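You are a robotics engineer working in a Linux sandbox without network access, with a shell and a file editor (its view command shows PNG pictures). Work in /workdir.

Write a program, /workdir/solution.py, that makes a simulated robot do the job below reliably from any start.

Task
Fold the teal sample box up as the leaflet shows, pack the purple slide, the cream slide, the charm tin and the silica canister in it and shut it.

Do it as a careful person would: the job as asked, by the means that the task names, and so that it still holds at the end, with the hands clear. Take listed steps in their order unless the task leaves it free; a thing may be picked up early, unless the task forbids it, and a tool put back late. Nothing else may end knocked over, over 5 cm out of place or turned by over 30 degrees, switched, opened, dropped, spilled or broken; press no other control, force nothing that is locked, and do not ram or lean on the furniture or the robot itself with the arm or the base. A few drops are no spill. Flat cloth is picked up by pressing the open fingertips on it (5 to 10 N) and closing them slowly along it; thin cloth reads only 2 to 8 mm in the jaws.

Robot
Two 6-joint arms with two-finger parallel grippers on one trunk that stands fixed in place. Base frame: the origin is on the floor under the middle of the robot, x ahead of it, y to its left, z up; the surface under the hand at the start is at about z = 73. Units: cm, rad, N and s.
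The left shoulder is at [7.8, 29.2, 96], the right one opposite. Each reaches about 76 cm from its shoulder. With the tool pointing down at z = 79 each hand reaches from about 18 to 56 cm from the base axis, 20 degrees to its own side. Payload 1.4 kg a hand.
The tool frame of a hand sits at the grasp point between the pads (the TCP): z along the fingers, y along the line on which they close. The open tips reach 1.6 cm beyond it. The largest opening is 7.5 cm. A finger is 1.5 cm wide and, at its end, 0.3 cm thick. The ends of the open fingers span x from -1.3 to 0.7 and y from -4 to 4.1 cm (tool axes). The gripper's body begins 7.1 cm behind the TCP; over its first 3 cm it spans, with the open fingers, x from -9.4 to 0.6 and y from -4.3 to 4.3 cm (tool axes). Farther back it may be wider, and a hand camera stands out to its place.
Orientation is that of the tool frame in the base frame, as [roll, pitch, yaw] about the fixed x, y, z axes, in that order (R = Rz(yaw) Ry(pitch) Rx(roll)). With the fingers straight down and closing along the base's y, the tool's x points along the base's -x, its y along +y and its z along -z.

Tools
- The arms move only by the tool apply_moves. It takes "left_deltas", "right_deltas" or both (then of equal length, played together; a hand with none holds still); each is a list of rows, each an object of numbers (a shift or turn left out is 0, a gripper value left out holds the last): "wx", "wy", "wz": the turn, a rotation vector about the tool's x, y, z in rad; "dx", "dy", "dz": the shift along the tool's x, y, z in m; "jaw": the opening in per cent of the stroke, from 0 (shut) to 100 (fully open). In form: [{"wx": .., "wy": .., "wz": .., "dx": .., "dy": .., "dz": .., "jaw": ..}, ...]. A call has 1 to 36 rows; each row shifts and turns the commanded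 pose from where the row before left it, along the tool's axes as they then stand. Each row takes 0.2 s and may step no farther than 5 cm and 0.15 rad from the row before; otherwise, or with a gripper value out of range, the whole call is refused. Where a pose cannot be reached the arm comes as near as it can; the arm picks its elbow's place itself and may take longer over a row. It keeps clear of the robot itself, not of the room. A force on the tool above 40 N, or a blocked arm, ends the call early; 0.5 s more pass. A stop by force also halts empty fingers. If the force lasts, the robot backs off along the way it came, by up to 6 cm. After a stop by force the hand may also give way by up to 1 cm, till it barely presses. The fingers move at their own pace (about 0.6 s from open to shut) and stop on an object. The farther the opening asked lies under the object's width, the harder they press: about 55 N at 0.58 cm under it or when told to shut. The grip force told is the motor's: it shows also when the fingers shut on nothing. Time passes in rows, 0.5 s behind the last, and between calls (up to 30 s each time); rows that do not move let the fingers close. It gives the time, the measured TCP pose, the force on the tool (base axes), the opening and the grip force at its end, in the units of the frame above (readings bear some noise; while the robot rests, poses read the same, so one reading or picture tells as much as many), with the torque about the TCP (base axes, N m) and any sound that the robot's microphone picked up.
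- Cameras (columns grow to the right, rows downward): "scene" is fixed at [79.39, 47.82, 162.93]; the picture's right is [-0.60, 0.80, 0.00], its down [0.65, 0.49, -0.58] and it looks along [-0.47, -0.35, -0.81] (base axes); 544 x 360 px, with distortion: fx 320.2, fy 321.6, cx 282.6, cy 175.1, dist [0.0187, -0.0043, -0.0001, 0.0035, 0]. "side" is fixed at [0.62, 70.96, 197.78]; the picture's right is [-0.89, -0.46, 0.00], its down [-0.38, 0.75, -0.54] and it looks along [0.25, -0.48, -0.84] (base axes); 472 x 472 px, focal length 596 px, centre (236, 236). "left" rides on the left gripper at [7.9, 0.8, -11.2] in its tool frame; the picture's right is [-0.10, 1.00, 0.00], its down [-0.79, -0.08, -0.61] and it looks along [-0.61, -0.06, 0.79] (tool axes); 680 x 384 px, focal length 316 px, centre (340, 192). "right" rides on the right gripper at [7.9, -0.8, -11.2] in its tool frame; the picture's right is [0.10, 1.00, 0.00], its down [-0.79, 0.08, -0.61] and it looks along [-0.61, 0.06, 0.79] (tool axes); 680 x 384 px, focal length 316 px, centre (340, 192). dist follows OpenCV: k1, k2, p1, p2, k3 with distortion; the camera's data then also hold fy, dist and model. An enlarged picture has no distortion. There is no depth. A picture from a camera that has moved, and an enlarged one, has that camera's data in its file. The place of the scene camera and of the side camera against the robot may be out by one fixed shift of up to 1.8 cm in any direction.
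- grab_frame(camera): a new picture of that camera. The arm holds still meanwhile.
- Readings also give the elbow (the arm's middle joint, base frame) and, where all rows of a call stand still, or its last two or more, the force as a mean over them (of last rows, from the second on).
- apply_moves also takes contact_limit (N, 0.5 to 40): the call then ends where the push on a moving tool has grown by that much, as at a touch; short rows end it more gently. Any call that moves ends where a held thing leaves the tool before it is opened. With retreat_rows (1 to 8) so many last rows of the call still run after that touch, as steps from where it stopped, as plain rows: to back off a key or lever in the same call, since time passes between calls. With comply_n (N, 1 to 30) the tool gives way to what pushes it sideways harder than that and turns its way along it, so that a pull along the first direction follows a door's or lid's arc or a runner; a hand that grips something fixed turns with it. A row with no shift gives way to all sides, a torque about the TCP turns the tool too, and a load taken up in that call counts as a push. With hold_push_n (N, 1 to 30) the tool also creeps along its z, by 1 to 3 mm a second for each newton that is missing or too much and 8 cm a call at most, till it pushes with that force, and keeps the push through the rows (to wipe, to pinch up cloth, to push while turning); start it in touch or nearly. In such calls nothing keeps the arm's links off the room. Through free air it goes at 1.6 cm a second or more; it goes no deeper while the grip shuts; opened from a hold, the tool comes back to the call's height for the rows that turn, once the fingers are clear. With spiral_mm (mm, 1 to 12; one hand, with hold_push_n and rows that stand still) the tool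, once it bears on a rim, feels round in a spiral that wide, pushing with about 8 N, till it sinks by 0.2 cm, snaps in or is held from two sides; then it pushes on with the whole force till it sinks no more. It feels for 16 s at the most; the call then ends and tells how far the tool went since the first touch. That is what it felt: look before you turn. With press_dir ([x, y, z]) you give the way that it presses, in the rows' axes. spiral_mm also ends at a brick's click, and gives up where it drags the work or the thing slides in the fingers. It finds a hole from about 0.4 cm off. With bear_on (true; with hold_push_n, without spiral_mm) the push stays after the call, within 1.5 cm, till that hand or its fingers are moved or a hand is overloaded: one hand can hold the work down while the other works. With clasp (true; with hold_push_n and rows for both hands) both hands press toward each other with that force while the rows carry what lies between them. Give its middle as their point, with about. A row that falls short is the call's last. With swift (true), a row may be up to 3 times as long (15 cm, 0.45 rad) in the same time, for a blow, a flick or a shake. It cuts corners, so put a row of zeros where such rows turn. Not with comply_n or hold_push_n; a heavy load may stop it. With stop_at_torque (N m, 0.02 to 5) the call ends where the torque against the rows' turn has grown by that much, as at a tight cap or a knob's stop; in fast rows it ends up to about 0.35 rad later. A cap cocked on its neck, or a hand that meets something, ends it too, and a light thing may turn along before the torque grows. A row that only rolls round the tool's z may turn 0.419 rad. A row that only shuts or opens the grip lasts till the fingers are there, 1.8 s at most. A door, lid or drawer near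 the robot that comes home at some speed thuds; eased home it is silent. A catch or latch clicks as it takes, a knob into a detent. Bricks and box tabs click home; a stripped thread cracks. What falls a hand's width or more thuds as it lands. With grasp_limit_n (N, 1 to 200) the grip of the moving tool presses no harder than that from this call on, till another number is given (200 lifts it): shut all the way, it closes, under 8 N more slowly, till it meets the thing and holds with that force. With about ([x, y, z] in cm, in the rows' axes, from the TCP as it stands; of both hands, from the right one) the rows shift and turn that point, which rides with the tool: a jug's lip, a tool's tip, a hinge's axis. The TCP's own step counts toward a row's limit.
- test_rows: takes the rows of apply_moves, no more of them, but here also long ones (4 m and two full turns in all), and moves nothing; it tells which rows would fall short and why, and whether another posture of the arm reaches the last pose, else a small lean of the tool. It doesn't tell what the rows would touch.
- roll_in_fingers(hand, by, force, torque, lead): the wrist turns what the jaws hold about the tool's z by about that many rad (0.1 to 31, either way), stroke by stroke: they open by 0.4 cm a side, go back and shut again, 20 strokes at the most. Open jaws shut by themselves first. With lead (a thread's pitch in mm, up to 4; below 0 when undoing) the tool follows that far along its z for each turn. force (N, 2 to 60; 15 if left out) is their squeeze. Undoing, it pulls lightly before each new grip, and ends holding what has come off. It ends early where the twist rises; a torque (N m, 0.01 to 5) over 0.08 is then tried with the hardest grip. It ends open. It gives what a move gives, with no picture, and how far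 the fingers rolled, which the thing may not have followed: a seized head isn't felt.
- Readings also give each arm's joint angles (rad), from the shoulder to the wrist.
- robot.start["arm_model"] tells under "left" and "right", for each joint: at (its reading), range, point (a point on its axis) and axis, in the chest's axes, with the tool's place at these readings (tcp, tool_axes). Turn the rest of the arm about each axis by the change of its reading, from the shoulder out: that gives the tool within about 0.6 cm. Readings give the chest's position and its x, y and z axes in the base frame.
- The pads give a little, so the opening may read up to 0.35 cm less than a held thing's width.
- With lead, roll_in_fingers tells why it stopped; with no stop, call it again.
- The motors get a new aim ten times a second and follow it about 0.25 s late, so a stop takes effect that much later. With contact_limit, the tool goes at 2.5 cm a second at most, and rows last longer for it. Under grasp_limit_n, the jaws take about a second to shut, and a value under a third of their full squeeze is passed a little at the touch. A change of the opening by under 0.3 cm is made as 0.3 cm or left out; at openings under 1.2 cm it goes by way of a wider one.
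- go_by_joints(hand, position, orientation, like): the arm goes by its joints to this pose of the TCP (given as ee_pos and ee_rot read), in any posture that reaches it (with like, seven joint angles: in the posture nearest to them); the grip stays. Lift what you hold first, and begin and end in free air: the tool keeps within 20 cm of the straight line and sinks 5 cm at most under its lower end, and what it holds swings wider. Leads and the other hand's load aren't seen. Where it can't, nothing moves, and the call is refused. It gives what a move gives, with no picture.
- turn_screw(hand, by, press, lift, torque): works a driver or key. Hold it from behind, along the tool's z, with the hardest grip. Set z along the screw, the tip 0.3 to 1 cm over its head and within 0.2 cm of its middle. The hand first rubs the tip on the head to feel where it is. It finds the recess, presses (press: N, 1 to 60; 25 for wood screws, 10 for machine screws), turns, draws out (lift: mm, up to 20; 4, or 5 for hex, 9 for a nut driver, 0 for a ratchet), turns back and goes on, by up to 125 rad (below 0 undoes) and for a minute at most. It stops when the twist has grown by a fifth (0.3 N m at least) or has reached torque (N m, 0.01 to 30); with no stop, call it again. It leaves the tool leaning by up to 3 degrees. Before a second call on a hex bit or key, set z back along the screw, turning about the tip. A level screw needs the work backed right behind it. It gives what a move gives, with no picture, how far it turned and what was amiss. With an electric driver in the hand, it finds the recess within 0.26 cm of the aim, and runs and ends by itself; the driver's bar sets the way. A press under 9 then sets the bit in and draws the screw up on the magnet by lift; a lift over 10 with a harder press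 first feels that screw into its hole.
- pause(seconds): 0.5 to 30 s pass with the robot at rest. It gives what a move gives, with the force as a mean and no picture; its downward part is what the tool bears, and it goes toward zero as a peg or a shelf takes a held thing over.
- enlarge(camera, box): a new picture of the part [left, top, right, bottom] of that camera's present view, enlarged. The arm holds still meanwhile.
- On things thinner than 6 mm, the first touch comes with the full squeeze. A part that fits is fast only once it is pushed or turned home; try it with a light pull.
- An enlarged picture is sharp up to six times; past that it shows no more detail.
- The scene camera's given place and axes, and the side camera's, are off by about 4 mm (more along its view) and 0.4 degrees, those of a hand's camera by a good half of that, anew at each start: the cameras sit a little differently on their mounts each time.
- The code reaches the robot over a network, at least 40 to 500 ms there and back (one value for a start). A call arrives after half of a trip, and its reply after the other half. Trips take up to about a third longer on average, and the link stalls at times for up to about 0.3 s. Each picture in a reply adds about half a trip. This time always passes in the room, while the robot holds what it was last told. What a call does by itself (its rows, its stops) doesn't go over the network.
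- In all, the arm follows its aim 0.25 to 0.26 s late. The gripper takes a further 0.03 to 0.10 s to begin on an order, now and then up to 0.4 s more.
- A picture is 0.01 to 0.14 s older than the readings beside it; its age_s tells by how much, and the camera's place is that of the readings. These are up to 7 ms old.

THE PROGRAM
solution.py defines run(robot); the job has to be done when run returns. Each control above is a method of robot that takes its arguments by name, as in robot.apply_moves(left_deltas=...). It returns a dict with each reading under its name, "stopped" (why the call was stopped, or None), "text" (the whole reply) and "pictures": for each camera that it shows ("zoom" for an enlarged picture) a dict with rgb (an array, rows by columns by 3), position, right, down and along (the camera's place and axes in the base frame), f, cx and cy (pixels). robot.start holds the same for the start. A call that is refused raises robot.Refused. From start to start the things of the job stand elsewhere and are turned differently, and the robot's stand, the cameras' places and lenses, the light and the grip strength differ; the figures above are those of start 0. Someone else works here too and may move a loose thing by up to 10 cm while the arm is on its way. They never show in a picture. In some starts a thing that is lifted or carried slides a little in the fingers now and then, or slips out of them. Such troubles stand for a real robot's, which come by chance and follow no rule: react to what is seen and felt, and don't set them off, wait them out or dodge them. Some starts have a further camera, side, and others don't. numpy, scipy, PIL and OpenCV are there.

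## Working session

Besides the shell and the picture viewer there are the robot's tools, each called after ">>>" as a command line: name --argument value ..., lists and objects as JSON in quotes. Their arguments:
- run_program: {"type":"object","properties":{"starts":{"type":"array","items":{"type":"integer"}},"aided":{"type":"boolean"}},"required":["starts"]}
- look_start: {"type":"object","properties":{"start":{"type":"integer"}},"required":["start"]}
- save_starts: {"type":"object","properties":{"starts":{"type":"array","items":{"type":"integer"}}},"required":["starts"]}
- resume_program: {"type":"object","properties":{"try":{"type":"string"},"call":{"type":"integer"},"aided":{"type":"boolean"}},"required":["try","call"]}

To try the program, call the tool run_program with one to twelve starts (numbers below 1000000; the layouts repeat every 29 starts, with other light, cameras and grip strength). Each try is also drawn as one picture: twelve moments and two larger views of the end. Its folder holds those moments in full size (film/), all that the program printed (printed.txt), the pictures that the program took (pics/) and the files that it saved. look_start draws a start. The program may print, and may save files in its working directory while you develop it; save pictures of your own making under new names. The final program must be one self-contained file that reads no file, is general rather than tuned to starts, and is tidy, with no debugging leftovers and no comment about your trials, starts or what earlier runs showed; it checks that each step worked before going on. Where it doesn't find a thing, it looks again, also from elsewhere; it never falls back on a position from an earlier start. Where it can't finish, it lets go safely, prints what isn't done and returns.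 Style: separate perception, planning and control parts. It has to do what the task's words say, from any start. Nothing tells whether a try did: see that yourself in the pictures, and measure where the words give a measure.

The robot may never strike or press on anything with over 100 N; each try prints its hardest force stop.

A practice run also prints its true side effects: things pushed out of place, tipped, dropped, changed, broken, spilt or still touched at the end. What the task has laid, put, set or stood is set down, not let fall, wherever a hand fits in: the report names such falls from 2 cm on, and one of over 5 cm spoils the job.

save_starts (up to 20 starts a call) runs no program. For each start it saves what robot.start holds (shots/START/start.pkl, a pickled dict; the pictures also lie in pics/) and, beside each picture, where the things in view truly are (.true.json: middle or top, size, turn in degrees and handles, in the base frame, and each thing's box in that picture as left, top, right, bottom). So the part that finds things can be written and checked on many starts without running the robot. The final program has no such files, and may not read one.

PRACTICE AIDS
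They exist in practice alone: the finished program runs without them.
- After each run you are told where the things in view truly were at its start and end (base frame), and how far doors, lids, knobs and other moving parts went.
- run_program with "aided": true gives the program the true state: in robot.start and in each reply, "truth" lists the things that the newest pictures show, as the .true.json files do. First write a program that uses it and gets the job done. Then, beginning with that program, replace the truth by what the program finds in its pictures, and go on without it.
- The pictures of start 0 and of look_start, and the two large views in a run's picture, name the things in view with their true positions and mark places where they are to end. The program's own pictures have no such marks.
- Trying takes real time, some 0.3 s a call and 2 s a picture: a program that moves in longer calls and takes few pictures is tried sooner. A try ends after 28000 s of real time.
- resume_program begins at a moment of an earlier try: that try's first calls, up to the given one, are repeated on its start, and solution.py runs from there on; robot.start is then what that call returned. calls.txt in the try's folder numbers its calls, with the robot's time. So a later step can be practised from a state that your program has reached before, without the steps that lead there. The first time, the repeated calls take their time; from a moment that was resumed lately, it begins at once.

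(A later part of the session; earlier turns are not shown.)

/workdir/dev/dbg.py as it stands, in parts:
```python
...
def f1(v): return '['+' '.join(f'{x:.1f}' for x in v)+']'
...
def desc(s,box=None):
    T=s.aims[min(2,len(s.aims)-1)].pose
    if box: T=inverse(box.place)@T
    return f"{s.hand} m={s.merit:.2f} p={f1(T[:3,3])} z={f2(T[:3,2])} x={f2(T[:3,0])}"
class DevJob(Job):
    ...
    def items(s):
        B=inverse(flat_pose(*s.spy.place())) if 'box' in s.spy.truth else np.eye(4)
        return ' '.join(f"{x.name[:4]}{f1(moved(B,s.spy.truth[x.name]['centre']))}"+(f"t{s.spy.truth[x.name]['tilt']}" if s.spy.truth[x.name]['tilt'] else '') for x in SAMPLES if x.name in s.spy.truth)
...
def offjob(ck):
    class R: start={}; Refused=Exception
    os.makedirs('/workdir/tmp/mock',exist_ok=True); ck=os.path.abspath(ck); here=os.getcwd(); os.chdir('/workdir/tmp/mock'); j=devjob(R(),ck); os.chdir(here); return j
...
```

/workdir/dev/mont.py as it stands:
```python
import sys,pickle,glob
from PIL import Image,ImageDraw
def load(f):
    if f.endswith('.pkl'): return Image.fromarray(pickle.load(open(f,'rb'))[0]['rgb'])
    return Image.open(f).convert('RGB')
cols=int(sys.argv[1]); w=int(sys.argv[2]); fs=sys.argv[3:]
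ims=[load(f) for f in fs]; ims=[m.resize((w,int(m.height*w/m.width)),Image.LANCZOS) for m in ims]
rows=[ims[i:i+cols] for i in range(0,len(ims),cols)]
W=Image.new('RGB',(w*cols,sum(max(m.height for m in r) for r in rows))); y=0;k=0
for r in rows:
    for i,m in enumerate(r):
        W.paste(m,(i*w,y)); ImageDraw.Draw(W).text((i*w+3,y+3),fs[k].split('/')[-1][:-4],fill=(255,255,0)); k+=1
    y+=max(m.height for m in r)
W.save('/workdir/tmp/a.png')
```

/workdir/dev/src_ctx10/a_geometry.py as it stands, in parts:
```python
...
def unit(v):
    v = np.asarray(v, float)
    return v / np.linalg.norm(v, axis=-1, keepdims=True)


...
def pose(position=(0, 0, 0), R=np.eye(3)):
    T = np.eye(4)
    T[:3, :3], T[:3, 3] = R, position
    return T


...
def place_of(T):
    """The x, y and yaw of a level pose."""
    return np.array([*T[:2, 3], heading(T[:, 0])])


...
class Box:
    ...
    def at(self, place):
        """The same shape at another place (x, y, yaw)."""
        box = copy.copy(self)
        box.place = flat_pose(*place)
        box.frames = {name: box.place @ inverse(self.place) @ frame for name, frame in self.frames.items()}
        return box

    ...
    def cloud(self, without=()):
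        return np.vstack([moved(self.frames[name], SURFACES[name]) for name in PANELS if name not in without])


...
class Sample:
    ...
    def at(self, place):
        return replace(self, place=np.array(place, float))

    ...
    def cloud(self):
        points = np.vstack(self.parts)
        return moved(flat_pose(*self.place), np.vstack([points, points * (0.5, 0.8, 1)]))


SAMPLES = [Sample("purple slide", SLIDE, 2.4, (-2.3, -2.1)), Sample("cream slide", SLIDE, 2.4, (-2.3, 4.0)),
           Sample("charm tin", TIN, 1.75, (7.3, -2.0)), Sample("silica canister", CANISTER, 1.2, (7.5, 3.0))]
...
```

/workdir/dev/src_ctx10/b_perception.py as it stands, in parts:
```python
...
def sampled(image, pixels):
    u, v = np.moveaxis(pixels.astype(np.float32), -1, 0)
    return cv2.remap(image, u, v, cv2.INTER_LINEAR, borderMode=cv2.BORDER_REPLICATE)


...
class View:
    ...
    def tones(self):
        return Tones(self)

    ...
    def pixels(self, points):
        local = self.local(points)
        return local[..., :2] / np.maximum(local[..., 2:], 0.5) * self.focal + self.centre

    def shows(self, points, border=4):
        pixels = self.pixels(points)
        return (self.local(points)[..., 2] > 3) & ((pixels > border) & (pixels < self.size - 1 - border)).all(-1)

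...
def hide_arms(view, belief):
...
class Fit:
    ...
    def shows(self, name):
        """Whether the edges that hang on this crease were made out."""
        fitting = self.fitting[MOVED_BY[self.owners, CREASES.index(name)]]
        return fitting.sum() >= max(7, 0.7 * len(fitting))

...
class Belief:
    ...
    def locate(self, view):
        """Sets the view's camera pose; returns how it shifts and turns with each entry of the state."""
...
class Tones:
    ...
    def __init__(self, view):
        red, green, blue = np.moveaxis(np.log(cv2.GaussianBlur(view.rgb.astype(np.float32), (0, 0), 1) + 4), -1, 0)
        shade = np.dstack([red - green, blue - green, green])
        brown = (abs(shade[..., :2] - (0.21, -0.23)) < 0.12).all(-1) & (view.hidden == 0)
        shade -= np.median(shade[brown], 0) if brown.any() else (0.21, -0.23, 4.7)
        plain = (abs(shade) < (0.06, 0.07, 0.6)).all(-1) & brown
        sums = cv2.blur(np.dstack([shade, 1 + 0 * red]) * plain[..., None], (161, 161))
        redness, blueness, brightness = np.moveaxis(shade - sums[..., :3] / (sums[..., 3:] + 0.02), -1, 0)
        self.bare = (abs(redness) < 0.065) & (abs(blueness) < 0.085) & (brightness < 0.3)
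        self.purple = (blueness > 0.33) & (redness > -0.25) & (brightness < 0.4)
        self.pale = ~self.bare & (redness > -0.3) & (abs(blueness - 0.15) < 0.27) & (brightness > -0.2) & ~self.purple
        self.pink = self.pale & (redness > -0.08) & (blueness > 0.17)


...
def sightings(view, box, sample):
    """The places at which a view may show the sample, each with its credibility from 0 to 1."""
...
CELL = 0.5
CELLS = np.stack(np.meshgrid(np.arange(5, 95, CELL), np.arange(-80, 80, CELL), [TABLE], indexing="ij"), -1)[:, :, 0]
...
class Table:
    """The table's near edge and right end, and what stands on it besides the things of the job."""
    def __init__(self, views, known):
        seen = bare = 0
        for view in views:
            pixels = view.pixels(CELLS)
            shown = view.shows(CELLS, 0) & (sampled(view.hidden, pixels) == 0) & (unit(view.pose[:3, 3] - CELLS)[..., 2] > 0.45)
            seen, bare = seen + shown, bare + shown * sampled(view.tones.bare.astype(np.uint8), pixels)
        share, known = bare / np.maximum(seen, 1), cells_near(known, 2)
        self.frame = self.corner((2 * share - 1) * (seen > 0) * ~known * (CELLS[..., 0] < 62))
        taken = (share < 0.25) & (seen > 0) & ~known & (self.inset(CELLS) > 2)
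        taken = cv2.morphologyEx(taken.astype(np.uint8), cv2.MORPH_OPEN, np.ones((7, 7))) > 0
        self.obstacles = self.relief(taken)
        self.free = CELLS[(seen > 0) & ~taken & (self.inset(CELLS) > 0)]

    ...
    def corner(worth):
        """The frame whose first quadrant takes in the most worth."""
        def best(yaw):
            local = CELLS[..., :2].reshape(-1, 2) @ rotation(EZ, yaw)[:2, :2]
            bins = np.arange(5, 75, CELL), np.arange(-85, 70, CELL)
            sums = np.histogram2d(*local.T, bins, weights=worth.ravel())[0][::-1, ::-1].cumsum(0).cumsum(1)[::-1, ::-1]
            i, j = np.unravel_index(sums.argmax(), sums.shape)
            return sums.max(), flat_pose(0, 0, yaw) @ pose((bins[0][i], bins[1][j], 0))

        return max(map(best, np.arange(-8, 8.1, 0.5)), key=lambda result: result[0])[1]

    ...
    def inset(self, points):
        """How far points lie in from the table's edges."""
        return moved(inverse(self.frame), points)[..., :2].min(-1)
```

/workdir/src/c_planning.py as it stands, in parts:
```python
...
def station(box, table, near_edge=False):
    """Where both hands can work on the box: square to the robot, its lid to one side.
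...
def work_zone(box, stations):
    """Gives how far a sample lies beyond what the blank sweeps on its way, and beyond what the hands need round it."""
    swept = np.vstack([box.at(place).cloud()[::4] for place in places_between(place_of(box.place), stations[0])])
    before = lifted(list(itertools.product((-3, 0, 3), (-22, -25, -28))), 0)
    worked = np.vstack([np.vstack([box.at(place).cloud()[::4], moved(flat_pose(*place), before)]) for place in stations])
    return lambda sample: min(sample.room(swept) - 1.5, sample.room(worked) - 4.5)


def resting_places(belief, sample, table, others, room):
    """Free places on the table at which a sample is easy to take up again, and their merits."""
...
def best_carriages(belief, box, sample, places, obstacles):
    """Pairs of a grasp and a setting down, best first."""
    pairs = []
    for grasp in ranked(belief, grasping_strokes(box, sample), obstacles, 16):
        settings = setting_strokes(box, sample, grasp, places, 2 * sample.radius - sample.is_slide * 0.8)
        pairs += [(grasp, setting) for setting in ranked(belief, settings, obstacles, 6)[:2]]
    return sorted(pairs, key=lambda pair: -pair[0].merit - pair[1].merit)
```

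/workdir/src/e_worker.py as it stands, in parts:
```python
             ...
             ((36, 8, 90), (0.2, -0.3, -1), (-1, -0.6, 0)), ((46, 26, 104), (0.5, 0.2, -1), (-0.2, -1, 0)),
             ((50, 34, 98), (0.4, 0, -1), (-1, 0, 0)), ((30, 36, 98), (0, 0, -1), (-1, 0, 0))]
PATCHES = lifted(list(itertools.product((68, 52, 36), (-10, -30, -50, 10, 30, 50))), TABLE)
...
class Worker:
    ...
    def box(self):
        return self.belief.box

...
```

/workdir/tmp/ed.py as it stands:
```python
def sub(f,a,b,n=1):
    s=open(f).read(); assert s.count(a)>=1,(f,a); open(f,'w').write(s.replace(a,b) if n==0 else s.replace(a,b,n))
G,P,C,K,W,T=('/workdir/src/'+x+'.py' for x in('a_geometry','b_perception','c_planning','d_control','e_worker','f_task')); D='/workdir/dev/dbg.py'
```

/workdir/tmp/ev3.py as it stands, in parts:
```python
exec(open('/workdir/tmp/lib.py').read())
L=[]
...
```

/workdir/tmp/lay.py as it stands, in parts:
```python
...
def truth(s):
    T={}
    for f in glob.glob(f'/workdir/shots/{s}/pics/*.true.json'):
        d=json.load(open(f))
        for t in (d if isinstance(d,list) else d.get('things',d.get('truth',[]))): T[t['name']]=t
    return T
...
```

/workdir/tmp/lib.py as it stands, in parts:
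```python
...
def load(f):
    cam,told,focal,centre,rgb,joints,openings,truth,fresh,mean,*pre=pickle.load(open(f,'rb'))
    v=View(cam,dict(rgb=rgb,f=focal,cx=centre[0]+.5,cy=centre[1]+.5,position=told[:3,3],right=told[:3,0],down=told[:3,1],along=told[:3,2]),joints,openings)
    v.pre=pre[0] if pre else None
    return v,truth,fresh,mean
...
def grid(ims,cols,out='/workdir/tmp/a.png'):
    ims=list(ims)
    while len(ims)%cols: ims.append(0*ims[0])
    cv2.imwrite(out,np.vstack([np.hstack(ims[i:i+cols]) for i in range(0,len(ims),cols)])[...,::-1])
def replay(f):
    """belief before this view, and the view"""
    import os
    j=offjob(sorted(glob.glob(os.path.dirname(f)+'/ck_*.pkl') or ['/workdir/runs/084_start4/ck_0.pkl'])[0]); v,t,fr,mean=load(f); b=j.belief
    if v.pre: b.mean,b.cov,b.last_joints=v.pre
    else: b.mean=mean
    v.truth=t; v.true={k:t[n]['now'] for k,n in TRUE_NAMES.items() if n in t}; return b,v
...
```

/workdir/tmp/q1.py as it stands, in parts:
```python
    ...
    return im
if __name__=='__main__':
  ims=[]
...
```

>>> run_program --starts '[0,1,2,9]' --aided true

```text
start 0: the program ran to its end; ended at 71 s after 36 calls; force stops 0; side effects: none; picture: runs/094_start0/film.png
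truly, at the start (base frame, cm): teal sample box middle [37.0, 2.1, 73.1], turned 170.0 degrees; purple slide middle [32.5, 32.4, 75.2], turned -51.0 degrees; teal sample box inside top [37.0, 1.9, 73.3], turned 170.0 degrees; cream slide middle [54.7, 38.5, 75.2], turned -23.0 degrees; charm tin middle [28.6, -46.8, 74.1], turned -79.0 degrees; silica canister middle [32.4, -40.9, 74.5], turned -26.0 degrees; teal sample box front wall middle [38.8, 12.6, 73.1], turned to -0.0 degrees (shut 90.0, open 0.0); teal sample box lid middle [33.5, -18.3, 73.1], turned to -0.0 degrees (shut 90.0, open 0.0); teal sample box wall top middle [39.3, 15.8, 73.1], turned to -0.0 degrees (shut 90.0, open 0.0); teal sample box inner wall middle [39.9, 19.0, 73.1], turned to -0.0 degrees (shut 90.0, open 0.0); teal sample box lid flap middle [31.9, -27.8, 73.1], turned to -0.0 degrees (shut 90.0, open 0.0); teal sample box back wall middle [35.2, -8.4, 73.1], turned to -0.0 degrees (shut 90.0, open 0.0); teal sample box left lid wing middle [45.7, -20.8, 73.1], turned to 0.0 degrees (shut 90.0, open 0.0); teal sample box right front ear middle [25.3, 14.5, 73.1], turned to -0.0 degrees (shut 90.0, open 0.0); teal sample box right lid wing middle [21.2, -16.6, 73.1], turned to 0.0 degrees (shut 90.0, open 0.0); teal sample box left front ear middle [52.1, 9.9, 73.1], turned to -0.0 degrees (shut 90.0, open 0.0)
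truly, at the end (base frame, cm): teal sample box middle [37.0, 2.1, 73.1], turned 170.0 degrees; purple slide middle [32.5, 32.4, 75.2], turned -51.0 degrees; teal sample box inside top [37.0, 1.9, 73.3], turned 170.0 degrees; cream slide middle [54.7, 38.5, 75.2], turned -23.0 degrees; charm tin middle [28.6, -46.8, 74.1], turned -79.0 degrees; silica canister middle [32.4, -40.9, 74.5], turned -26.0 degrees; teal sample box lid flap middle [31.9, -27.8, 73.1], turned to -0.0 degrees (shut 90.0, open 0.0); teal sample box lid middle [33.5, -18.3, 73.1], turned to -0.0 degrees (shut 90.0, open 0.0); teal sample box inner wall middle [39.9, 19.0, 73.1], turned to -0.0 degrees (shut 90.0, open 0.0); teal sample box right lid wing middle [21.2, -16.6, 73.1], turned to 0.0 degrees (shut 90.0, open 0.0); teal sample box left lid wing middle [45.7, -20.8, 73.1], turned to 0.0 degrees (shut 90.0, open 0.0); teal sample box right front ear middle [25.3, 14.5, 73.1], turned to -0.0 degrees (shut 90.0, open 0.0); teal sample box wall top middle [39.3, 15.8, 73.1], turned to -0.0 degrees (shut 90.0, open 0.0); gift tray middle [40.0, 60.0, 74.1], turned -90.0 degrees; teal sample box front wall middle [38.8, 12.6, 73.1], turned to -0.0 degrees (shut 90.0, open 0.0); folded teal t-shirt middle [46.3, 59.9, 74.4], turned -91.0 degrees
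truly, parts that move: teal sample box front wall turns from 90 (shut) to 0 (open) degrees: -0 at the start, -0 to -0 on the way, -0 at the end; teal sample box lid turns from 90 (shut) to 0 (open) degrees: -0 at the start, -0 to -0 on the way, -0 at the end; teal sample box wall top turns from 90 (shut) to 0 (open) degrees: -0 at the start, -0 to -0 on the way, -0 at the end; teal sample box inner wall turns from 90 (shut) to 0 (open) degrees: -0 at the start, -0 to -0 on the way, -0 at the end; teal sample box lid flap turns from 90 (shut) to 0 (open) degrees: -0 at the start, -0 to -0 on the way, -0 at the end; teal sample box back wall turns from 90 (shut) to 0 (open) degrees: -0 at the start, -0 to -0 on the way, -0 at the end; teal sample box left lid wing turns from 90 (shut) to 0 (open) degrees: 0 at the start, 0 to 0 on the way, 0 at the end; teal sample box right front ear turns from 90 (shut) to 0 (open) degrees: -0 at the start, -0 to -0 on the way, -0 at the end
0 c25 [15.1 -57.7 -8.0]
FAIL making room 31 a hand cannot get there purp>table (no way) [37.0 2.1 170.0]

start 1: the program ran to its end; ended at 220 s after 84 calls; force stops 0; side effects: none; picture: runs/094_start1/film.png
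truly, at the start (base frame, cm): teal sample box middle [41.2, 4.8, 73.1], turned 161.0 degrees; purple slide middle [39.0, 35.6, 75.2], turned -84.0 degrees; teal sample box inside top [41.1, 4.6, 73.3], turned 161.0 degrees; cream slide middle [63.1, 36.7, 75.2], turned -53.0 degrees; charm tin middle [31.9, -32.4, 74.1], turned 32.0 degrees; silica canister middle [56.2, -42.4, 74.5], turned -149.0 degrees; teal sample box lid middle [34.3, -14.8, 73.1], turned to -0.0 degrees (shut 90.0, open 0.0); teal sample box right lid wing middle [22.5, -11.0, 73.1], turned to 0.0 degrees (shut 90.0, open 0.0); teal sample box right front ear middle [31.7, 18.9, 73.1], turned to -0.0 degrees (shut 90.0, open 0.0); teal sample box back wall middle [37.7, -5.3, 73.1], turned to -0.0 degrees (shut 90.0, open 0.0); teal sample box right side middle [28.3, 9.3, 73.1], turned to 0.0 degrees (shut 90.0, open 0.0); teal sample box lid flap middle [31.1, -23.9, 73.1], turned to -0.0 degrees (shut 90.0, open 0.0); teal sample box right back ear middle [24.9, -0.4, 73.1], turned to 0.0 degrees (shut 90.0, open 0.0); teal sample box front wall middle [44.7, 14.8, 73.1], turned to -0.0 degrees (shut 90.0, open 0.0); teal sample box left lid wing middle [45.9, -19.3, 73.1], turned to 0.0 degrees (shut 90.0, open 0.0); teal sample box wall top middle [45.8, 17.9, 73.1], turned to -0.0 degrees (shut 90.0, open 0.0)
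truly, at the end (base frame, cm): teal sample box middle [41.2, 4.8, 73.1], turned 161.0 degrees; purple slide middle [42.2, 43.5, 75.2], turned -94.0 degrees; teal sample box inside top [41.1, 4.6, 73.3], turned 161.0 degrees; cream slide middle [63.1, 36.7, 75.2], turned -53.0 degrees; charm tin middle [31.9, -32.4, 74.1], turned 32.0 degrees; silica canister middle [56.2, -42.4, 74.5], turned -149.0 degrees; teal sample box lid flap middle [31.1, -23.9, 73.1], turned to -0.0 degrees (shut 90.0, open 0.0); teal sample box right front ear middle [31.7, 18.9, 73.1], turned to -0.0 degrees (shut 90.0, open 0.0); teal sample box inner wall middle [46.8, 20.9, 73.1], turned to -0.0 degrees (shut 90.0, open 0.0); teal sample box wall top middle [45.8, 17.9, 73.1], turned to -0.0 degrees (shut 90.0, open 0.0); teal sample box lid middle [34.3, -14.8, 73.1], turned to -0.0 degrees (shut 90.0, open 0.0); teal sample box front wall middle [44.7, 14.8, 73.1], turned to -0.0 degrees (shut 90.0, open 0.0); teal sample box left lid wing middle [45.9, -19.3, 73.1], turned to 0.0 degrees (shut 90.0, open 0.0); teal sample box right side middle [28.3, 9.3, 73.1], turned to 0.0 degrees (shut 90.0, open 0.0); teal sample box right lid wing middle [22.5, -11.0, 73.1], turned to 0.0 degrees (shut 90.0, open 0.0); gift tray middle [45.0, 65.0, 74.1], turned -90.0 degrees
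truly, parts that move: teal sample box lid turns from 90 (shut) to 0 (open) degrees: -0 at the start, -0 to -0 on the way, -0 at the end; teal sample box right lid wing turns from 90 (shut) to 0 (open) degrees: 0 at the start, 0 to 0 on the way, 0 at the end; teal sample box right front ear turns from 90 (shut) to 0 (open) degrees: -0 at the start, -0 to -0 on the way, -0 at the end; teal sample box back wall turns from 90 (shut) to 0 (open) degrees: -0 at the start, -0 to -0 on the way, -0 at the end; teal sample box right side turns from 90 (shut) to 0 (open) degrees: 0 at the start, 0 to 0 on the way, 0 at the end; teal sample box lid flap turns from 90 (shut) to 0 (open) degrees: -0 at the start, -0 to -0 on the way, -0 at the end; teal sample box right back ear turns from 90 (shut) to 0 (open) degrees: 0 at the start, 0 to 0 on the way, 0 at the end; teal sample box front wall turns from 90 (shut) to 0 (open) degrees: -0 at the start, -0 to -0 on the way, -0 at the end
0 c25 [11.9 -51.7 -8.0]
FAIL making room 79 the charm tin cannot be moved purp>table char>table char>table char>table char>table char>table [41.2 4.8 161.0]

start 2: the program ran to its end; ended at 1513 s after 563 calls; force stops 0; side effects: none; picture: runs/094_start2/film.png
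truly, at the start (base frame, cm): teal sample box middle [40.6, 3.1, 73.1], turned 144.0 degrees; purple slide middle [34.3, 33.4, 75.2], turned -147.0 degrees; teal sample box inside top [40.5, 3.0, 73.3], turned 144.0 degrees; cream slide middle [53.7, 33.9, 75.2], turned 83.0 degrees; charm tin middle [46.5, -37.5, 74.1], turned -114.0 degrees; silica canister middle [40.7, -39.0, 74.5], turned -165.0 degrees; teal sample box left lid wing middle [38.4, -21.2, 73.1], turned to 0.0 degrees (shut 90.0, open 0.0); teal sample box lid middle [28.5, -13.7, 73.1], turned to -0.0 degrees (shut 90.0, open 0.0); teal sample box left back ear middle [45.7, -13.2, 73.1], turned to 0.0 degrees (shut 90.0, open 0.0); teal sample box back wall middle [34.4, -5.5, 73.1], turned to -0.0 degrees (shut 90.0, open 0.0); teal sample box right side middle [29.6, 11.1, 73.1], turned to 0.0 degrees (shut 90.0, open 0.0); teal sample box lid flap middle [22.9, -21.5, 73.1], turned to -0.0 degrees (shut 90.0, open 0.0); teal sample box right front ear middle [35.6, 19.4, 73.1], turned to -0.0 degrees (shut 90.0, open 0.0); teal sample box right back ear middle [23.6, 2.8, 73.1], turned to 0.0 degrees (shut 90.0, open 0.0); teal sample box front wall middle [46.9, 11.7, 73.1], turned to -0.0 degrees (shut 90.0, open 0.0); teal sample box left side middle [51.7, -4.9, 73.1], turned to 0.0 degrees (shut 90.0, open 0.0)
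truly, at the end (base frame, cm): teal sample box middle [42.4, 9.5, 73.1], turned 175.0 degrees; purple slide middle [36.3, 44.8, 75.2], turned -91.0 degrees; teal sample box inside top [42.4, 9.3, 73.3], turned 175.0 degrees; cream slide middle [54.1, 39.1, 75.2], turned 1.0 degrees; charm tin middle [46.5, -37.5, 74.1], turned -114.0 degrees; silica canister middle [40.7, -39.0, 74.5], turned -165.0 degrees; teal sample box lid flap middle [39.9, -20.3, 74.6], turned to 34.9 degrees (shut 90.0, open 0.0); teal sample box right front ear middle [35.3, 17.4, 76.1], turned to 89.6 degrees (shut 90.0, open 0.0); teal sample box wall top middle [43.0, 16.8, 79.1], turned to 83.3 degrees (shut 90.0, open 0.0); teal sample box front wall middle [43.0, 17.1, 76.1], turned to 89.6 degrees (shut 90.0, open 0.0); teal sample box inner wall middle [43.0, 16.4, 76.2], turned to 96.0 degrees (shut 90.0, open 0.0); teal sample box right lid wing middle [30.7, -10.7, 75.4], turned to 95.2 degrees (shut 90.0, open 0.0); teal sample box right side middle [31.8, 10.4, 76.1], turned to 90.0 degrees (shut 90.0, open 0.0); teal sample box left front ear middle [50.7, 16.2, 76.1], turned to 89.6 degrees (shut 90.0, open 0.0); teal sample box lid middle [40.6, -11.2, 73.2], turned to -0.0 degrees (shut 90.0, open 0.0); teal sample box left lid wing middle [50.6, -12.4, 75.4], turned to 94.0 degrees (shut 90.0, open 0.0)
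truly, parts that move: teal sample box left lid wing turns from 90 (shut) to 0 (open) degrees: 0 at the start, 0 to 172 on the way, 94 at the end; teal sample box lid turns from 90 (shut) to 0 (open) degrees: -0 at the start, -0.1 to 8 on the way, -0 at the end; teal sample box left back ear turns from 90 (shut) to 0 (open) degrees: 0 at the start, -22.8 to 162 on the way, 87.1 at the end; teal sample box back wall turns from 90 (shut) to 0 (open) degrees: -0 at the start, -0.6 to 6.7 on the way, 0 at the end; teal sample box right side turns from 90 (shut) to 0 (open) degrees: 0 at the start, 0 to 148.7 on the way, 90 at the end; teal sample box lid flap turns from 90 (shut) to 0 (open) degrees: -0 at the start, -0 to 69.4 on the way, 34.9 at the end; teal sample box right front ear turns from 90 (shut) to 0 (open) degrees: -0 at the start, -36.2 to 172 on the way, 89.6 at the end; teal sample box right back ear turns from 90 (shut) to 0 (open) degrees: 0 at the start, -36.7 to 172 on the way, 93.9 at the end
0 c25 [21.5 -55.4 -1.0]
1 c59 purp>table crea>table
2 c203 boxx3 s+=6 s+=87x2 box !stopped in row 21 (left hand): the arm was blocked (hand on  s-=12 s-=87
3 c294 fe+=95 be+=95 fe-=93 be-=88
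4 c373 inner=4x2 front=43 front=90 tabs
FAIL the lid 558 the flap does not stay bent w+=15x2 w+=95 w-=15 w-=95 flap=8 flap=37x4 [42.4 9.5 175.0] front=90 top=83 inner=96 flap=35 s+=90? s-=90? fe+=90 fe-=90? be+=94? be-=87 w+=95 w-=94

start 9: the program ran to its end; ended at 258 s after 84 calls; force stops 0; side effects: none; picture: runs/094_start9/film.png
truly, at the start (base frame, cm): teal sample box middle [50.0, 12.4, 73.1], turned 172.0 degrees; purple slide middle [37.5, 38.5, 75.2], turned -16.0 degrees; teal sample box inside top [50.0, 12.3, 73.3], turned 172.0 degrees; cream slide middle [55.8, 45.2, 75.2], turned -7.0 degrees; charm tin middle [53.7, -26.7, 74.1], turned 125.0 degrees; silica canister middle [32.2, -26.6, 74.5], turned 161.0 degrees; teal sample box right lid wing middle [34.8, -6.7, 73.1], turned to 0.0 degrees (shut 90.0, open 0.0); teal sample box right back ear middle [35.1, 4.1, 73.1], turned to 0.0 degrees (shut 90.0, open 0.0); teal sample box right side middle [36.5, 14.3, 73.1], turned to 0.0 degrees (shut 90.0, open 0.0); teal sample box right front ear middle [37.9, 24.5, 73.1], turned to -0.0 degrees (shut 90.0, open 0.0); teal sample box lid middle [47.1, -8.1, 73.1], turned to -0.0 degrees (shut 90.0, open 0.0); teal sample box lid flap middle [45.8, -17.6, 73.1], turned to -0.0 degrees (shut 90.0, open 0.0); teal sample box back wall middle [48.5, 1.9, 73.1], turned to -0.0 degrees (shut 90.0, open 0.0); teal sample box front wall middle [51.4, 23.0, 73.1], turned to -0.0 degrees (shut 90.0, open 0.0); teal sample box wall top middle [51.9, 26.2, 73.1], turned to -0.0 degrees (shut 90.0, open 0.0); teal sample box inner wall middle [52.3, 29.4, 73.1], turned to -0.0 degrees (shut 90.0, open 0.0)
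truly, at the end (base frame, cm): teal sample box middle [50.0, 12.4, 73.1], turned 172.0 degrees; purple slide middle [39.5, 47.8, 75.2], turned -32.0 degrees; teal sample box inside top [50.0, 12.3, 73.3], turned 172.0 degrees; cream slide middle [55.8, 45.2, 75.2], turned -7.0 degrees; charm tin middle [53.7, -26.7, 74.1], turned 125.0 degrees; silica canister middle [32.2, -26.6, 74.5], turned 161.0 degrees; teal sample box right front ear middle [37.9, 24.5, 73.1], turned to -0.0 degrees (shut 90.0, open 0.0); teal sample box right side middle [36.5, 14.3, 73.1], turned to 0.0 degrees (shut 90.0, open 0.0); teal sample box inner wall middle [52.3, 29.4, 73.1], turned to -0.0 degrees (shut 90.0, open 0.0); teal sample box wall top middle [51.9, 26.2, 73.1], turned to -0.0 degrees (shut 90.0, open 0.0); teal sample box lid flap middle [45.8, -17.6, 73.1], turned to -0.0 degrees (shut 90.0, open 0.0); teal sample box front wall middle [51.4, 23.0, 73.1], turned to -0.0 degrees (shut 90.0, open 0.0); teal sample box right lid wing middle [34.8, -6.7, 73.1], turned to 0.0 degrees (shut 90.0, open 0.0); teal sample box right back ear middle [35.1, 4.1, 73.1], turned to 0.0 degrees (shut 90.0, open 0.0); teal sample box lid middle [47.1, -8.1, 73.1], turned to -0.0 degrees (shut 90.0, open 0.0); gift tray middle [50.0, 70.0, 74.1], turned -90.0 degrees
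truly, parts that move: teal sample box right lid wing turns from 90 (shut) to 0 (open) degrees: 0 at the start, 0 to 0 on the way, 0 at the end; teal sample box right back ear turns from 90 (shut) to 0 (open) degrees: 0 at the start, 0 to 0 on the way, 0 at the end; teal sample box right side turns from 90 (shut) to 0 (open) degrees: 0 at the start, 0 to 0 on the way, 0 at the end; teal sample box right front ear turns from 90 (shut) to 0 (open) degrees: -0 at the start, -0 to -0 on the way, -0 at the end; teal sample box lid turns from 90 (shut) to 0 (open) degrees: -0 at the start, -0 to -0 on the way, -0 at the end; teal sample box lid flap turns from 90 (shut) to 0 (open) degrees: -0 at the start, -0 to -0 on the way, -0 at the end; teal sample box back wall turns from 90 (shut) to 0 (open) degrees: -0 at the start, -0 to -0 on the way, -0 at the end; teal sample box front wall turns from 90 (shut) to 0 (open) degrees: -0 at the start, -0 to -0 on the way, -0 at the end
0 c25 [28.0 -51.0 0.0]
FAIL making room 79 the charm tin cannot be moved purp>table char>table char>table char>table char>table char>table [50.0 12.4 172.0]
```

```bash
cd /workdir && cat tmp/lib.py | head -70; grep -vE "^      |test \[\]" runs/094_start9/log.txt | sed -n '38,75p' | cut -c1-190; grep -E "short|##" runs/094_start0/log.txt | cut -c1-250 | head -20
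```

```text
import sys,glob,pickle,time
exec(''.join(open(f).read() for f in sorted(glob.glob('/workdir/src/[a-z]_*.py'))+['/workdir/dev/dbg.py']))
def start(s): return pickle.load(open(f'/workdir/shots/{s}/start.pkl','rb'))
sys.path.insert(0,'/workdir/tmp'); from lay import truth as true_things
def load(f):
    cam,told,focal,centre,rgb,joints,openings,truth,fresh,mean,*pre=pickle.load(open(f,'rb'))
    v=View(cam,dict(rgb=rgb,f=focal,cx=centre[0]+.5,cy=centre[1]+.5,position=told[:3,3],right=told[:3,0],down=told[:3,1],along=told[:3,2]),joints,openings)
    v.pre=pre[0] if pre else None
    return v,truth,fresh,mean
def views(folder,own=True):
    """views located with the belief at the time (own) or after the survey"""
    ck=pickle.load(open(folder+'/ck_survey.pkl','rb')); b=Belief(start(0)); b.arms={h:Kinematics(ck['start'],h) for h in HANDS}; out=[]
    for f in sorted(glob.glob(folder+'/v*.vw')):
        v,t,fr,mean=load(f); v.n=int(f.split('/v')[-1][:3]); b.mean=(mean if own or v.n>ck['n'] else ck['mean']).copy(); b.last_joints=dict(v.joints); b.locate(v); hide_arms(v,b); v.truth=t; v.box=b.box; v.survey=v.n<=ck['n']; out.append(v)
    return out
def grid(ims,cols,out='/workdir/tmp/a.png'):
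    ims=list(ims)
    while len(ims)%cols: ims.append(0*ims[0])
    cv2.imwrite(out,np.vstack([np.hstack(ims[i:i+cols]) for i in range(0,len(ims),cols)])[...,::-1])
def replay(f):
    """belief before this view, and the view"""
    import os
    j=offjob(sorted(glob.glob(os.path.dirname(f)+'/ck_*.pkl') or ['/workdir/runs/084_start4/ck_0.pkl'])[0]); v,t,fr,mean=load(f); b=j.belief
    if v.pre: b.mean,b.cov,b.last_joints=v.pre
    else: b.mean=mean
    v.truth=t; v.true={k:t[n]['now'] for k,n in TRUE_NAMES.items() if n in t}; return b,v
def marked(v,box,k=2,reach=3):
    im=cv2.resize(v.rgb,None,fx=k,fy=k,interpolation=cv2.INTER_CUBIC); e=outline(v,box); o,f=edge_offsets(v,e,reach)
    for p,oo,ff in zip(v.pixels(e.points),o,f): cv2.circle(im,tuple(int(t) for t in (p+.5)*k),2,(0,255,0) if ff and abs(oo)<1.6 else (255,255,0) if ff else (255,0,0),-1)
    return im
31 ## SIGHT purple slide [37.0 38.3 345.9] [37.5 38.5 75.2 -16.0 0.0]
31 ## CARRY purple slide [37.0 38.3 345.9] False
33 apply_moves ['left_deltas'] None [] [50.0 12.4 172.0] 
34 LOOK left 1.00 n44 err[-0.6 0.2 0.3] 
34 ## SIGHT purple slide [37.0 38.4 345.4] [37.5 38.5 75.2 -16.0 0.0]
34 ## GRASP left m=0.00 p=[36.5 36.9 74.7] z=[0.00 0.00 -1.00] x=[-0.25 -0.97 0.00]
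35 apply_moves ['left_deltas'] None [] [50.0 12.4 172.0] 
36 apply_moves ['left_deltas', 'grasp_limit_n'] None [] [50.0 12.4 172.0] 
37 apply_moves ['left_deltas'] None [] [50.0 12.4 172.0] 
37 ## HELD True 3.19
38 apply_moves ['left_deltas'] None [] [50.0 12.4 172.0] 
39 apply_moves ['left_deltas'] None [] [50.0 12.4 172.0] 
41 apply_moves ['left_deltas', 'grasp_limit_n'] None [] [50.0 12.4 172.0] 
42 LOOK left 0.84 n81 err[-0.6 0.2 0.2] 
42 ## SIGHT purple slide [39.0 47.8 -30.0] [39.5 47.8 75.2 -32.0 0.0]
43 apply_moves ['left_deltas'] None [] [50.0 12.4 172.0] 
45 apply_moves ['right_deltas'] None [] [50.0 12.4 172.0] 
46 LOOK right -1.00 n0 err[-0.6 0.2 0.2] 
46 ## SIGHT charm tin [53.4 -26.4 -0.0] [53.7 -26.7 74.1 125.0 0.0]
48 apply_moves ['right_deltas'] None [] [50.0 12.4 172.0] 
49 LOOK right -1.00 n0 err[-0.6 0.2 0.2] 
49 ## SIGHT charm tin [53.4 -26.4 0.0] [53.7 -26.7 74.1 125.0 0.0]
49 ## CARRY charm tin [53.4 -26.4 0.0] False
51 apply_moves ['right_deltas'] None [] [50.0 12.4 172.0] 
52 LOOK right 1.00 n48 err[-0.6 0.2 0.3] 
52 ## SIGHT charm tin None [53.7 -26.7 74.1 125.0 0.0]
54 apply_moves ['right_deltas'] None [] [50.0 12.4 172.0] 
55 LOOK right -1.00 n0 err[-0.6 0.2 0.3] 
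55 ## SIGHT charm tin [53.4 -26.6 0.0] [53.7 -26.7 74.1 125.0 0.0]
55 ## CARRY charm tin [53.4 -26.6 0.0] False
57 apply_moves ['right_deltas'] None [] [50.0 12.4 172.0] 
58 LOOK right 0.98 n45 err[-0.6 0.2 0.3] 
58 ## SIGHT charm tin None [53.7 -26.7 74.1 125.0 0.0]
60 apply_moves ['right_deltas'] None [] [50.0 12.4 172.0] 
61 LOOK right -1.00 n0 err[-0.6 0.2 0.3] 
61 ## SIGHT charm tin [53.4 -26.7 0.0] [53.7 -26.7 74.1 125.0 0.0]
61 ## CARRY charm tin [53.4 -26.7 0.0] False
63 apply_moves ['right_deltas'] None [] [50.0 12.4 172.0] 
0 ## STEP finding the things
25 ## SIGHT purple slide [32.9 32.0 -49.5] [32.5 32.4 75.2 -51.0 0.0]
25 ## SIGHT cream slide [55.1 38.0 337.7] [54.7 38.5 75.2 -23.0 0.0]
25 ## SIGHT charm tin [27.3 -46.9 0.0] [28.6 -46.8 74.1 -79.0 0.0]
25 ## SIGHT silica canister [31.3 -41.0 0.0] [32.4 -40.9 74.5 -26.0 0.0]
25 ## STEP making room
28 ## SIGHT purple slide [33.0 32.0 -49.5] [32.5 32.4 75.2 -51.0 0.0]
31 ## SIGHT purple slide [33.0 32.0 -51.0] [32.5 32.4 75.2 -51.0 0.0]
31 ## CARRY purple slide [33.0 32.0 -51.0] False
```

```bash
cd /workdir && python3 dev/mont.py 3 453 runs/094_start9/v049_right.jpg runs/094_start9/v052_right.jpg $(ls runs/094_start1/v05*_right.jpg | head -1) $(ls runs/094_start1/v0[01]*.jpg | sed -n '1p;4p;7p') $(ls runs/094_start0/v0[01]*.jpg | sed -n '1p;4p;7p')
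```

```text
(no output)
```

View /workdir/tmp/a.png

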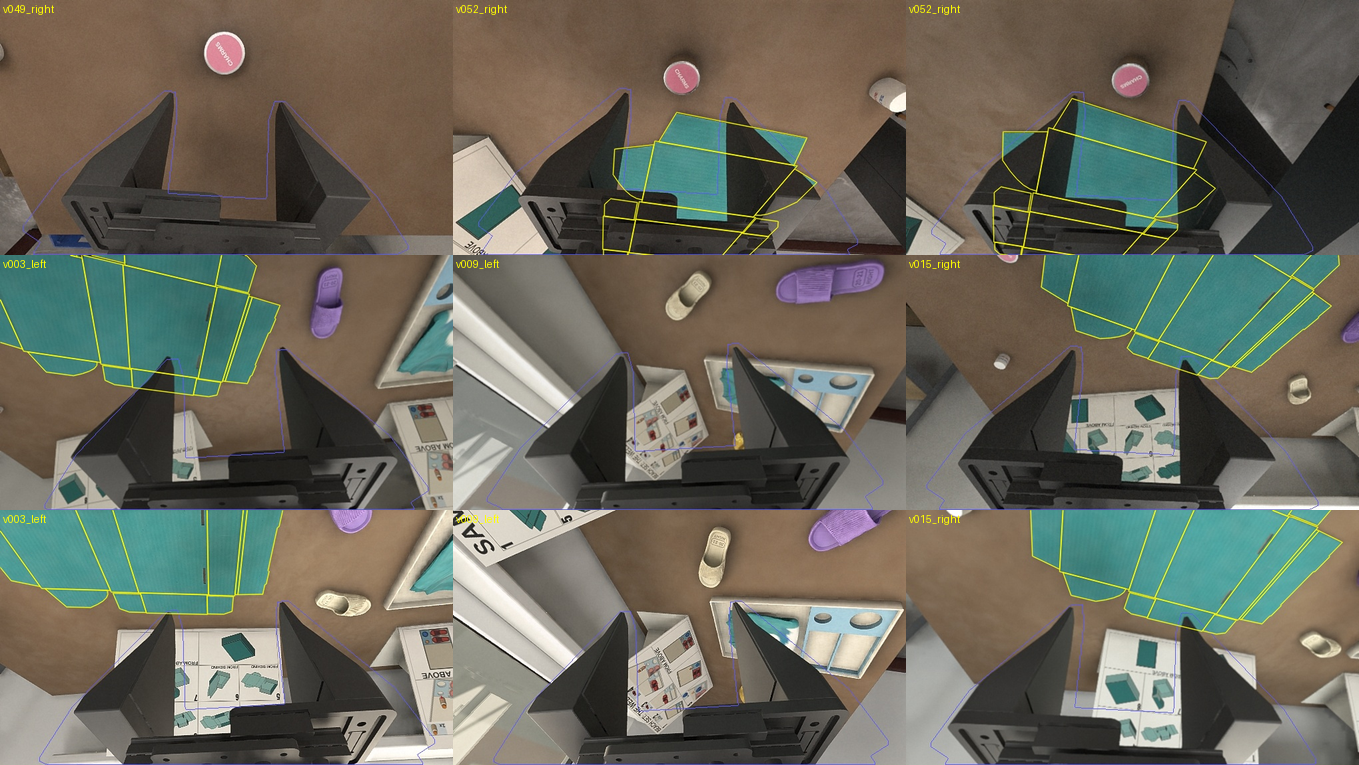

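```bash
cd /workdir && cat > tmp/q10.py <<'EOF'
exec(open('/workdir/tmp/lib.py').read())
def located(f):
    b,v=replay(f); v_,t,fr,mean=load(f); b.mean=mean; b.last_joints=dict(v.joints); b.locate(v); hide_arms(v,b); return b,v
if __name__=='__main__':
  ims=[]
  for f in ['runs/094_start9/v052_right.vw','runs/094_start9/v049_right.vw','runs/094_start1/v052_right.vw']:
    b,v=located(f); t=v.truth['charm tin']; s=SAMPLES[2].at((*t['centre'][:2],0))
    print([(round(w,2),x.place) for w,x in sightings(v,b.box,s)])
    T=v.tones; im=v.rgb.copy(); im[T.bare]=(60,60,60); im[T.pale]=(255,255,255); im[T.pink]=(255,0,255); ims.append(im[:200,200:500]); ims.append(v.rgb[:200,200:500])
    u,w=v.pixels(np.array([*t['centre'][:2],75.2])).astype(int); print(v.rgb[w+8,u-8],v.rgb[w,u-60])
  grid(ims,6)
EOF
python3 tmp/q10.py
```

```text
[(np.float64(0.47), array([ 53.28, -26.2 ,  -0.  ])), (np.float64(0.47), array([ 53.3 , -26.27,   0.  ])), (np.float64(0.3), array([ 32.41, -26.73,   0.  ])), (np.float64(0.29), array([ 32.44, -26.59,   0.  ])), (np.float64(0.47), array([ 53.3, -26.2,  -0. ]))]
[198 115 128] [103  83  66]
[(np.float64(0.88), array([ 53.36, -26.45,   0.  ])), (np.float64(0.87), array([ 53.4, -26.5,  -0. ]))]
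[223 138 151] [106  84  68]
[(np.float64(0.42), array([ 32.52, -30.98,  -0.  ])), (np.float64(0.42), array([ 32.55, -30.94,  -0.  ])), (np.float64(0.42), array([ 32.5, -31. ,   0. ]))]
[179 108 126] [93 78 63]
```

View /workdir/tmp/a.png

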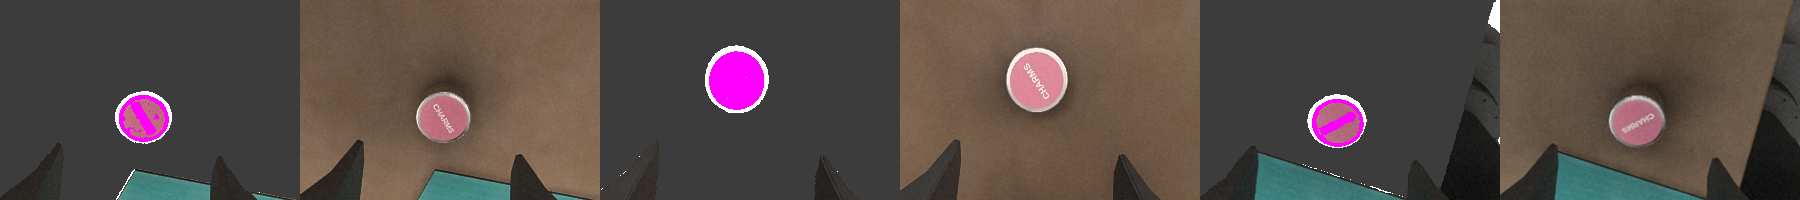

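```bash
cd /workdir && cat > tmp/e1.py <<'EOF'
exec(open('/workdir/tmp/ed.py').read())
sub(P,'''        self.purple = (blueness > 0.33) & (redness > -0.25) & (brightness < 0.4)
        self.pale = ~self.bare & (redness > -0.3) & (abs(blueness - 0.15) < 0.27) & (brightness > -0.2) & ~self.purple
''','''        rosy = (redness > 0.15) & (blueness > 0.17) & (blueness < redness + 0.2)
        self.purple = (blueness > 0.33) & (redness > -0.25) & (brightness < 0.4) & ~rosy
        self.pale = ~self.bare & (redness > -0.3) & (abs(blueness - 0.15) < 0.27) & (brightness > -0.2) & ~self.purple | rosy
''')
EOF
python3 tmp/e1.py; python3 tmp/q10.py; cat > tmp/q11.py <<'EOF'
exec(open('/workdir/tmp/lib.py').read())
def survey_views(d):
    j=offjob(d+'/ck_0.pkl'); b=j.belief; out=[]; n0=pickle.load(open(d+'/ck_0.pkl','rb'))['n']
    for f in sorted(glob.glob(d+'/v*.vw')):
        if int(f.split('/v')[-1][:3])>n0: break
        v,t,fr,mean=load(f); v.truth=t; keep=b.mean; b.mean=mean; b.last_joints=dict(v.joints); b.locate(v); hide_arms(v,b); b.mean=keep; b.locate(v); out.append(v)
    return j,out
def table_picture(j,views):
    seen=bare=0; col=0
    for view in views:
        pixels = view.pixels(CELLS)
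        shown = view.shows(CELLS, 0) & (sampled(view.hidden, pixels) == 0) & (unit(view.pose[:3, 3] - CELLS)[..., 2] > 0.45)
        seen, bare = seen + shown, bare + shown * sampled(view.tones.bare.astype(np.uint8), pixels); col=col+shown[...,None]*sampled(view.rgb,pixels).astype(float)
    t=Table(views,np.vstack([x.cloud() for x in (j.box,*j.samples.values())]))
    a=(col/np.maximum(seen,1)[...,None]).astype(np.uint8); s=np.dstack([bare/np.maximum(seen,1)*255]*3).astype(np.uint8); s[seen==0]=(0,0,120)
    s[abs(t.inset(CELLS))<.3]=(255,0,0)
    for p in t.obstacles: s[min(int((p[0]-5)/CELL),179),min(int((p[1]+80)/CELL),319)]=(0,255,0) if p[2]<81 else (255,160,0)
    print(f1(place_of(t.frame)))
    return np.hstack([a[::-1,::-1],s[::-1,::-1]])
if __name__=='__main__':
    grid([table_picture(*survey_views(d)) for d in sys.argv[1:]],2)
EOF
python3 tmp/q11.py runs/094_start{0,1,2,9}
```

```text
[(np.float64(0.9), array([ 53.27, -26.22,  -0.  ])), (np.float64(0.3), array([ 32.41, -26.73,   0.  ])), (np.float64(0.29), array([ 32.44, -26.59,   0.  ])), (np.float64(0.89), array([ 53.3, -26.2,   0. ]))]
[198 115 128] [103  83  66]
[(np.float64(0.88), array([ 53.36, -26.45,   0.  ])), (np.float64(0.87), array([ 53.4, -26.5,  -0. ]))]
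[223 138 151] [106  84  68]
[(np.float64(0.91), array([ 32.53, -30.96,  -0.  ])), (np.float64(0.91), array([ 32.5, -31. ,   0. ]))]
[179 108 126] [93 78 63]
[15.1 -57.7 -8.0]
[11.9 -51.7 -8.0]
[21.0 -54.9 -1.0]
[27.1 -50.7 -0.5]
```

View /workdir/tmp/a.png

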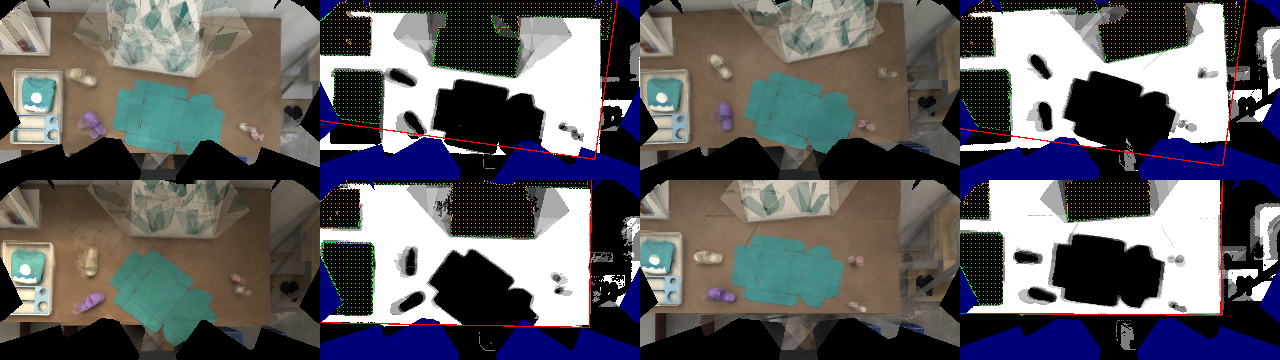

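```bash
cd /workdir && cat > tmp/e1.py <<'EOF'
exec(open('/workdir/tmp/ed.py').read())
sub(P,'''        self.frame = self.corner((2 * share - 1) * (seen > 0) * ~known * (CELLS[..., 0] < 62))
''','''        worth = np.where(seen > 0, 2 * share - 1, -0.05) * ~known * (CELLS[..., :2] < (62, 35)).all(-1)
        self.frame = self.corner(worth * ((worth > 0) | (np.cumsum(worth > 0.9, 0) < 12)))
''')
sub(P,'np.arange(-8, 8.1, 0.5)','np.arange(-5, 5.1, 0.5)')
sub(W,'''((50, 34, 98), (0.4, 0, -1), (-1, 0, 0)), ((30, 36, 98), (0, 0, -1), (-1, 0, 0))]''','''((50, 34, 98), (0.4, 0, -1), (-1, 0, 0)), ((30, 26, 102), (0, 0, -1), (0, -1, 0)),
             ((30, 36, 98), (0, 0, -1), (-1, 0, 0))]''')
EOF
python3 tmp/e1.py; python3 tmp/q11.py runs/094_start{0,1,2,9}; cat > tmp/q12.py <<'EOF'
exec(open('/workdir/tmp/q11.py').read().split("if __name__")[0])
j,views=survey_views('runs/094_start0')
j.table=Table(views,np.vstack([x.cloud() for x in (j.box,*j.samples.values())]))
print([station(j.box,j.table,n) for n in (True,False)])
room = work_zone(j.box, [station(j.box, j.table, near_edge) for near_edge in (True, False)])
for n,s in j.samples.items():
    print(n,f1(s.place),round(room(s),1))
    if room(s)<0:
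        others = np.vstack([j.table.obstacles, j.box.cloud()]+ [k.cloud() for k in j.samples.values() if k is not s])
        pl=resting_places(j.belief,s,j.table,others,room); print(len(pl),[(round(m,2),f1(p),round(room(s.at(p)),1)) for m,p in pl[:4]])
        del j.samples[n]; c=best_carriages(j.belief,j.box,s,pl,j.obstacles); j.samples[n]=s; print(len(c),[(desc(a),desc(b)) for a,b in c[:1]]); break
EOF
python3 tmp/q12.py
```

```text
[17.0 -60.3 -1.0]
[23.9 -55.2 2.0]
[21.5 -55.2 -0.5]
[28.0 -50.5 0.0]
[array([ 37.,   7., 180.]), array([ 37.,   7., 180.])]
purple slide [32.9 32.0 -49.5] -6.0
60 [(np.float64(-0.66), '[27.0 39.0 150.0]', np.float64(1.2)), (np.float64(-0.66), '[27.0 39.0 330.0]', np.float64(1.2)), (np.float64(-0.68), '[33.0 45.0 90.0]', np.float64(3.1)), (np.float64(-0.68), '[33.0 45.0 270.0]', np.float64(3.1))]
27 [('left m=0.00 p=[31.6 30.9 74.7] z=[0.00 0.00 -1.00] x=[-0.76 -0.65 0.00]', 'left m=-0.66 p=[26.2 37.6 74.7] z=[0.00 0.00 -1.00] x=[-0.50 -0.87 0.00]')]
```

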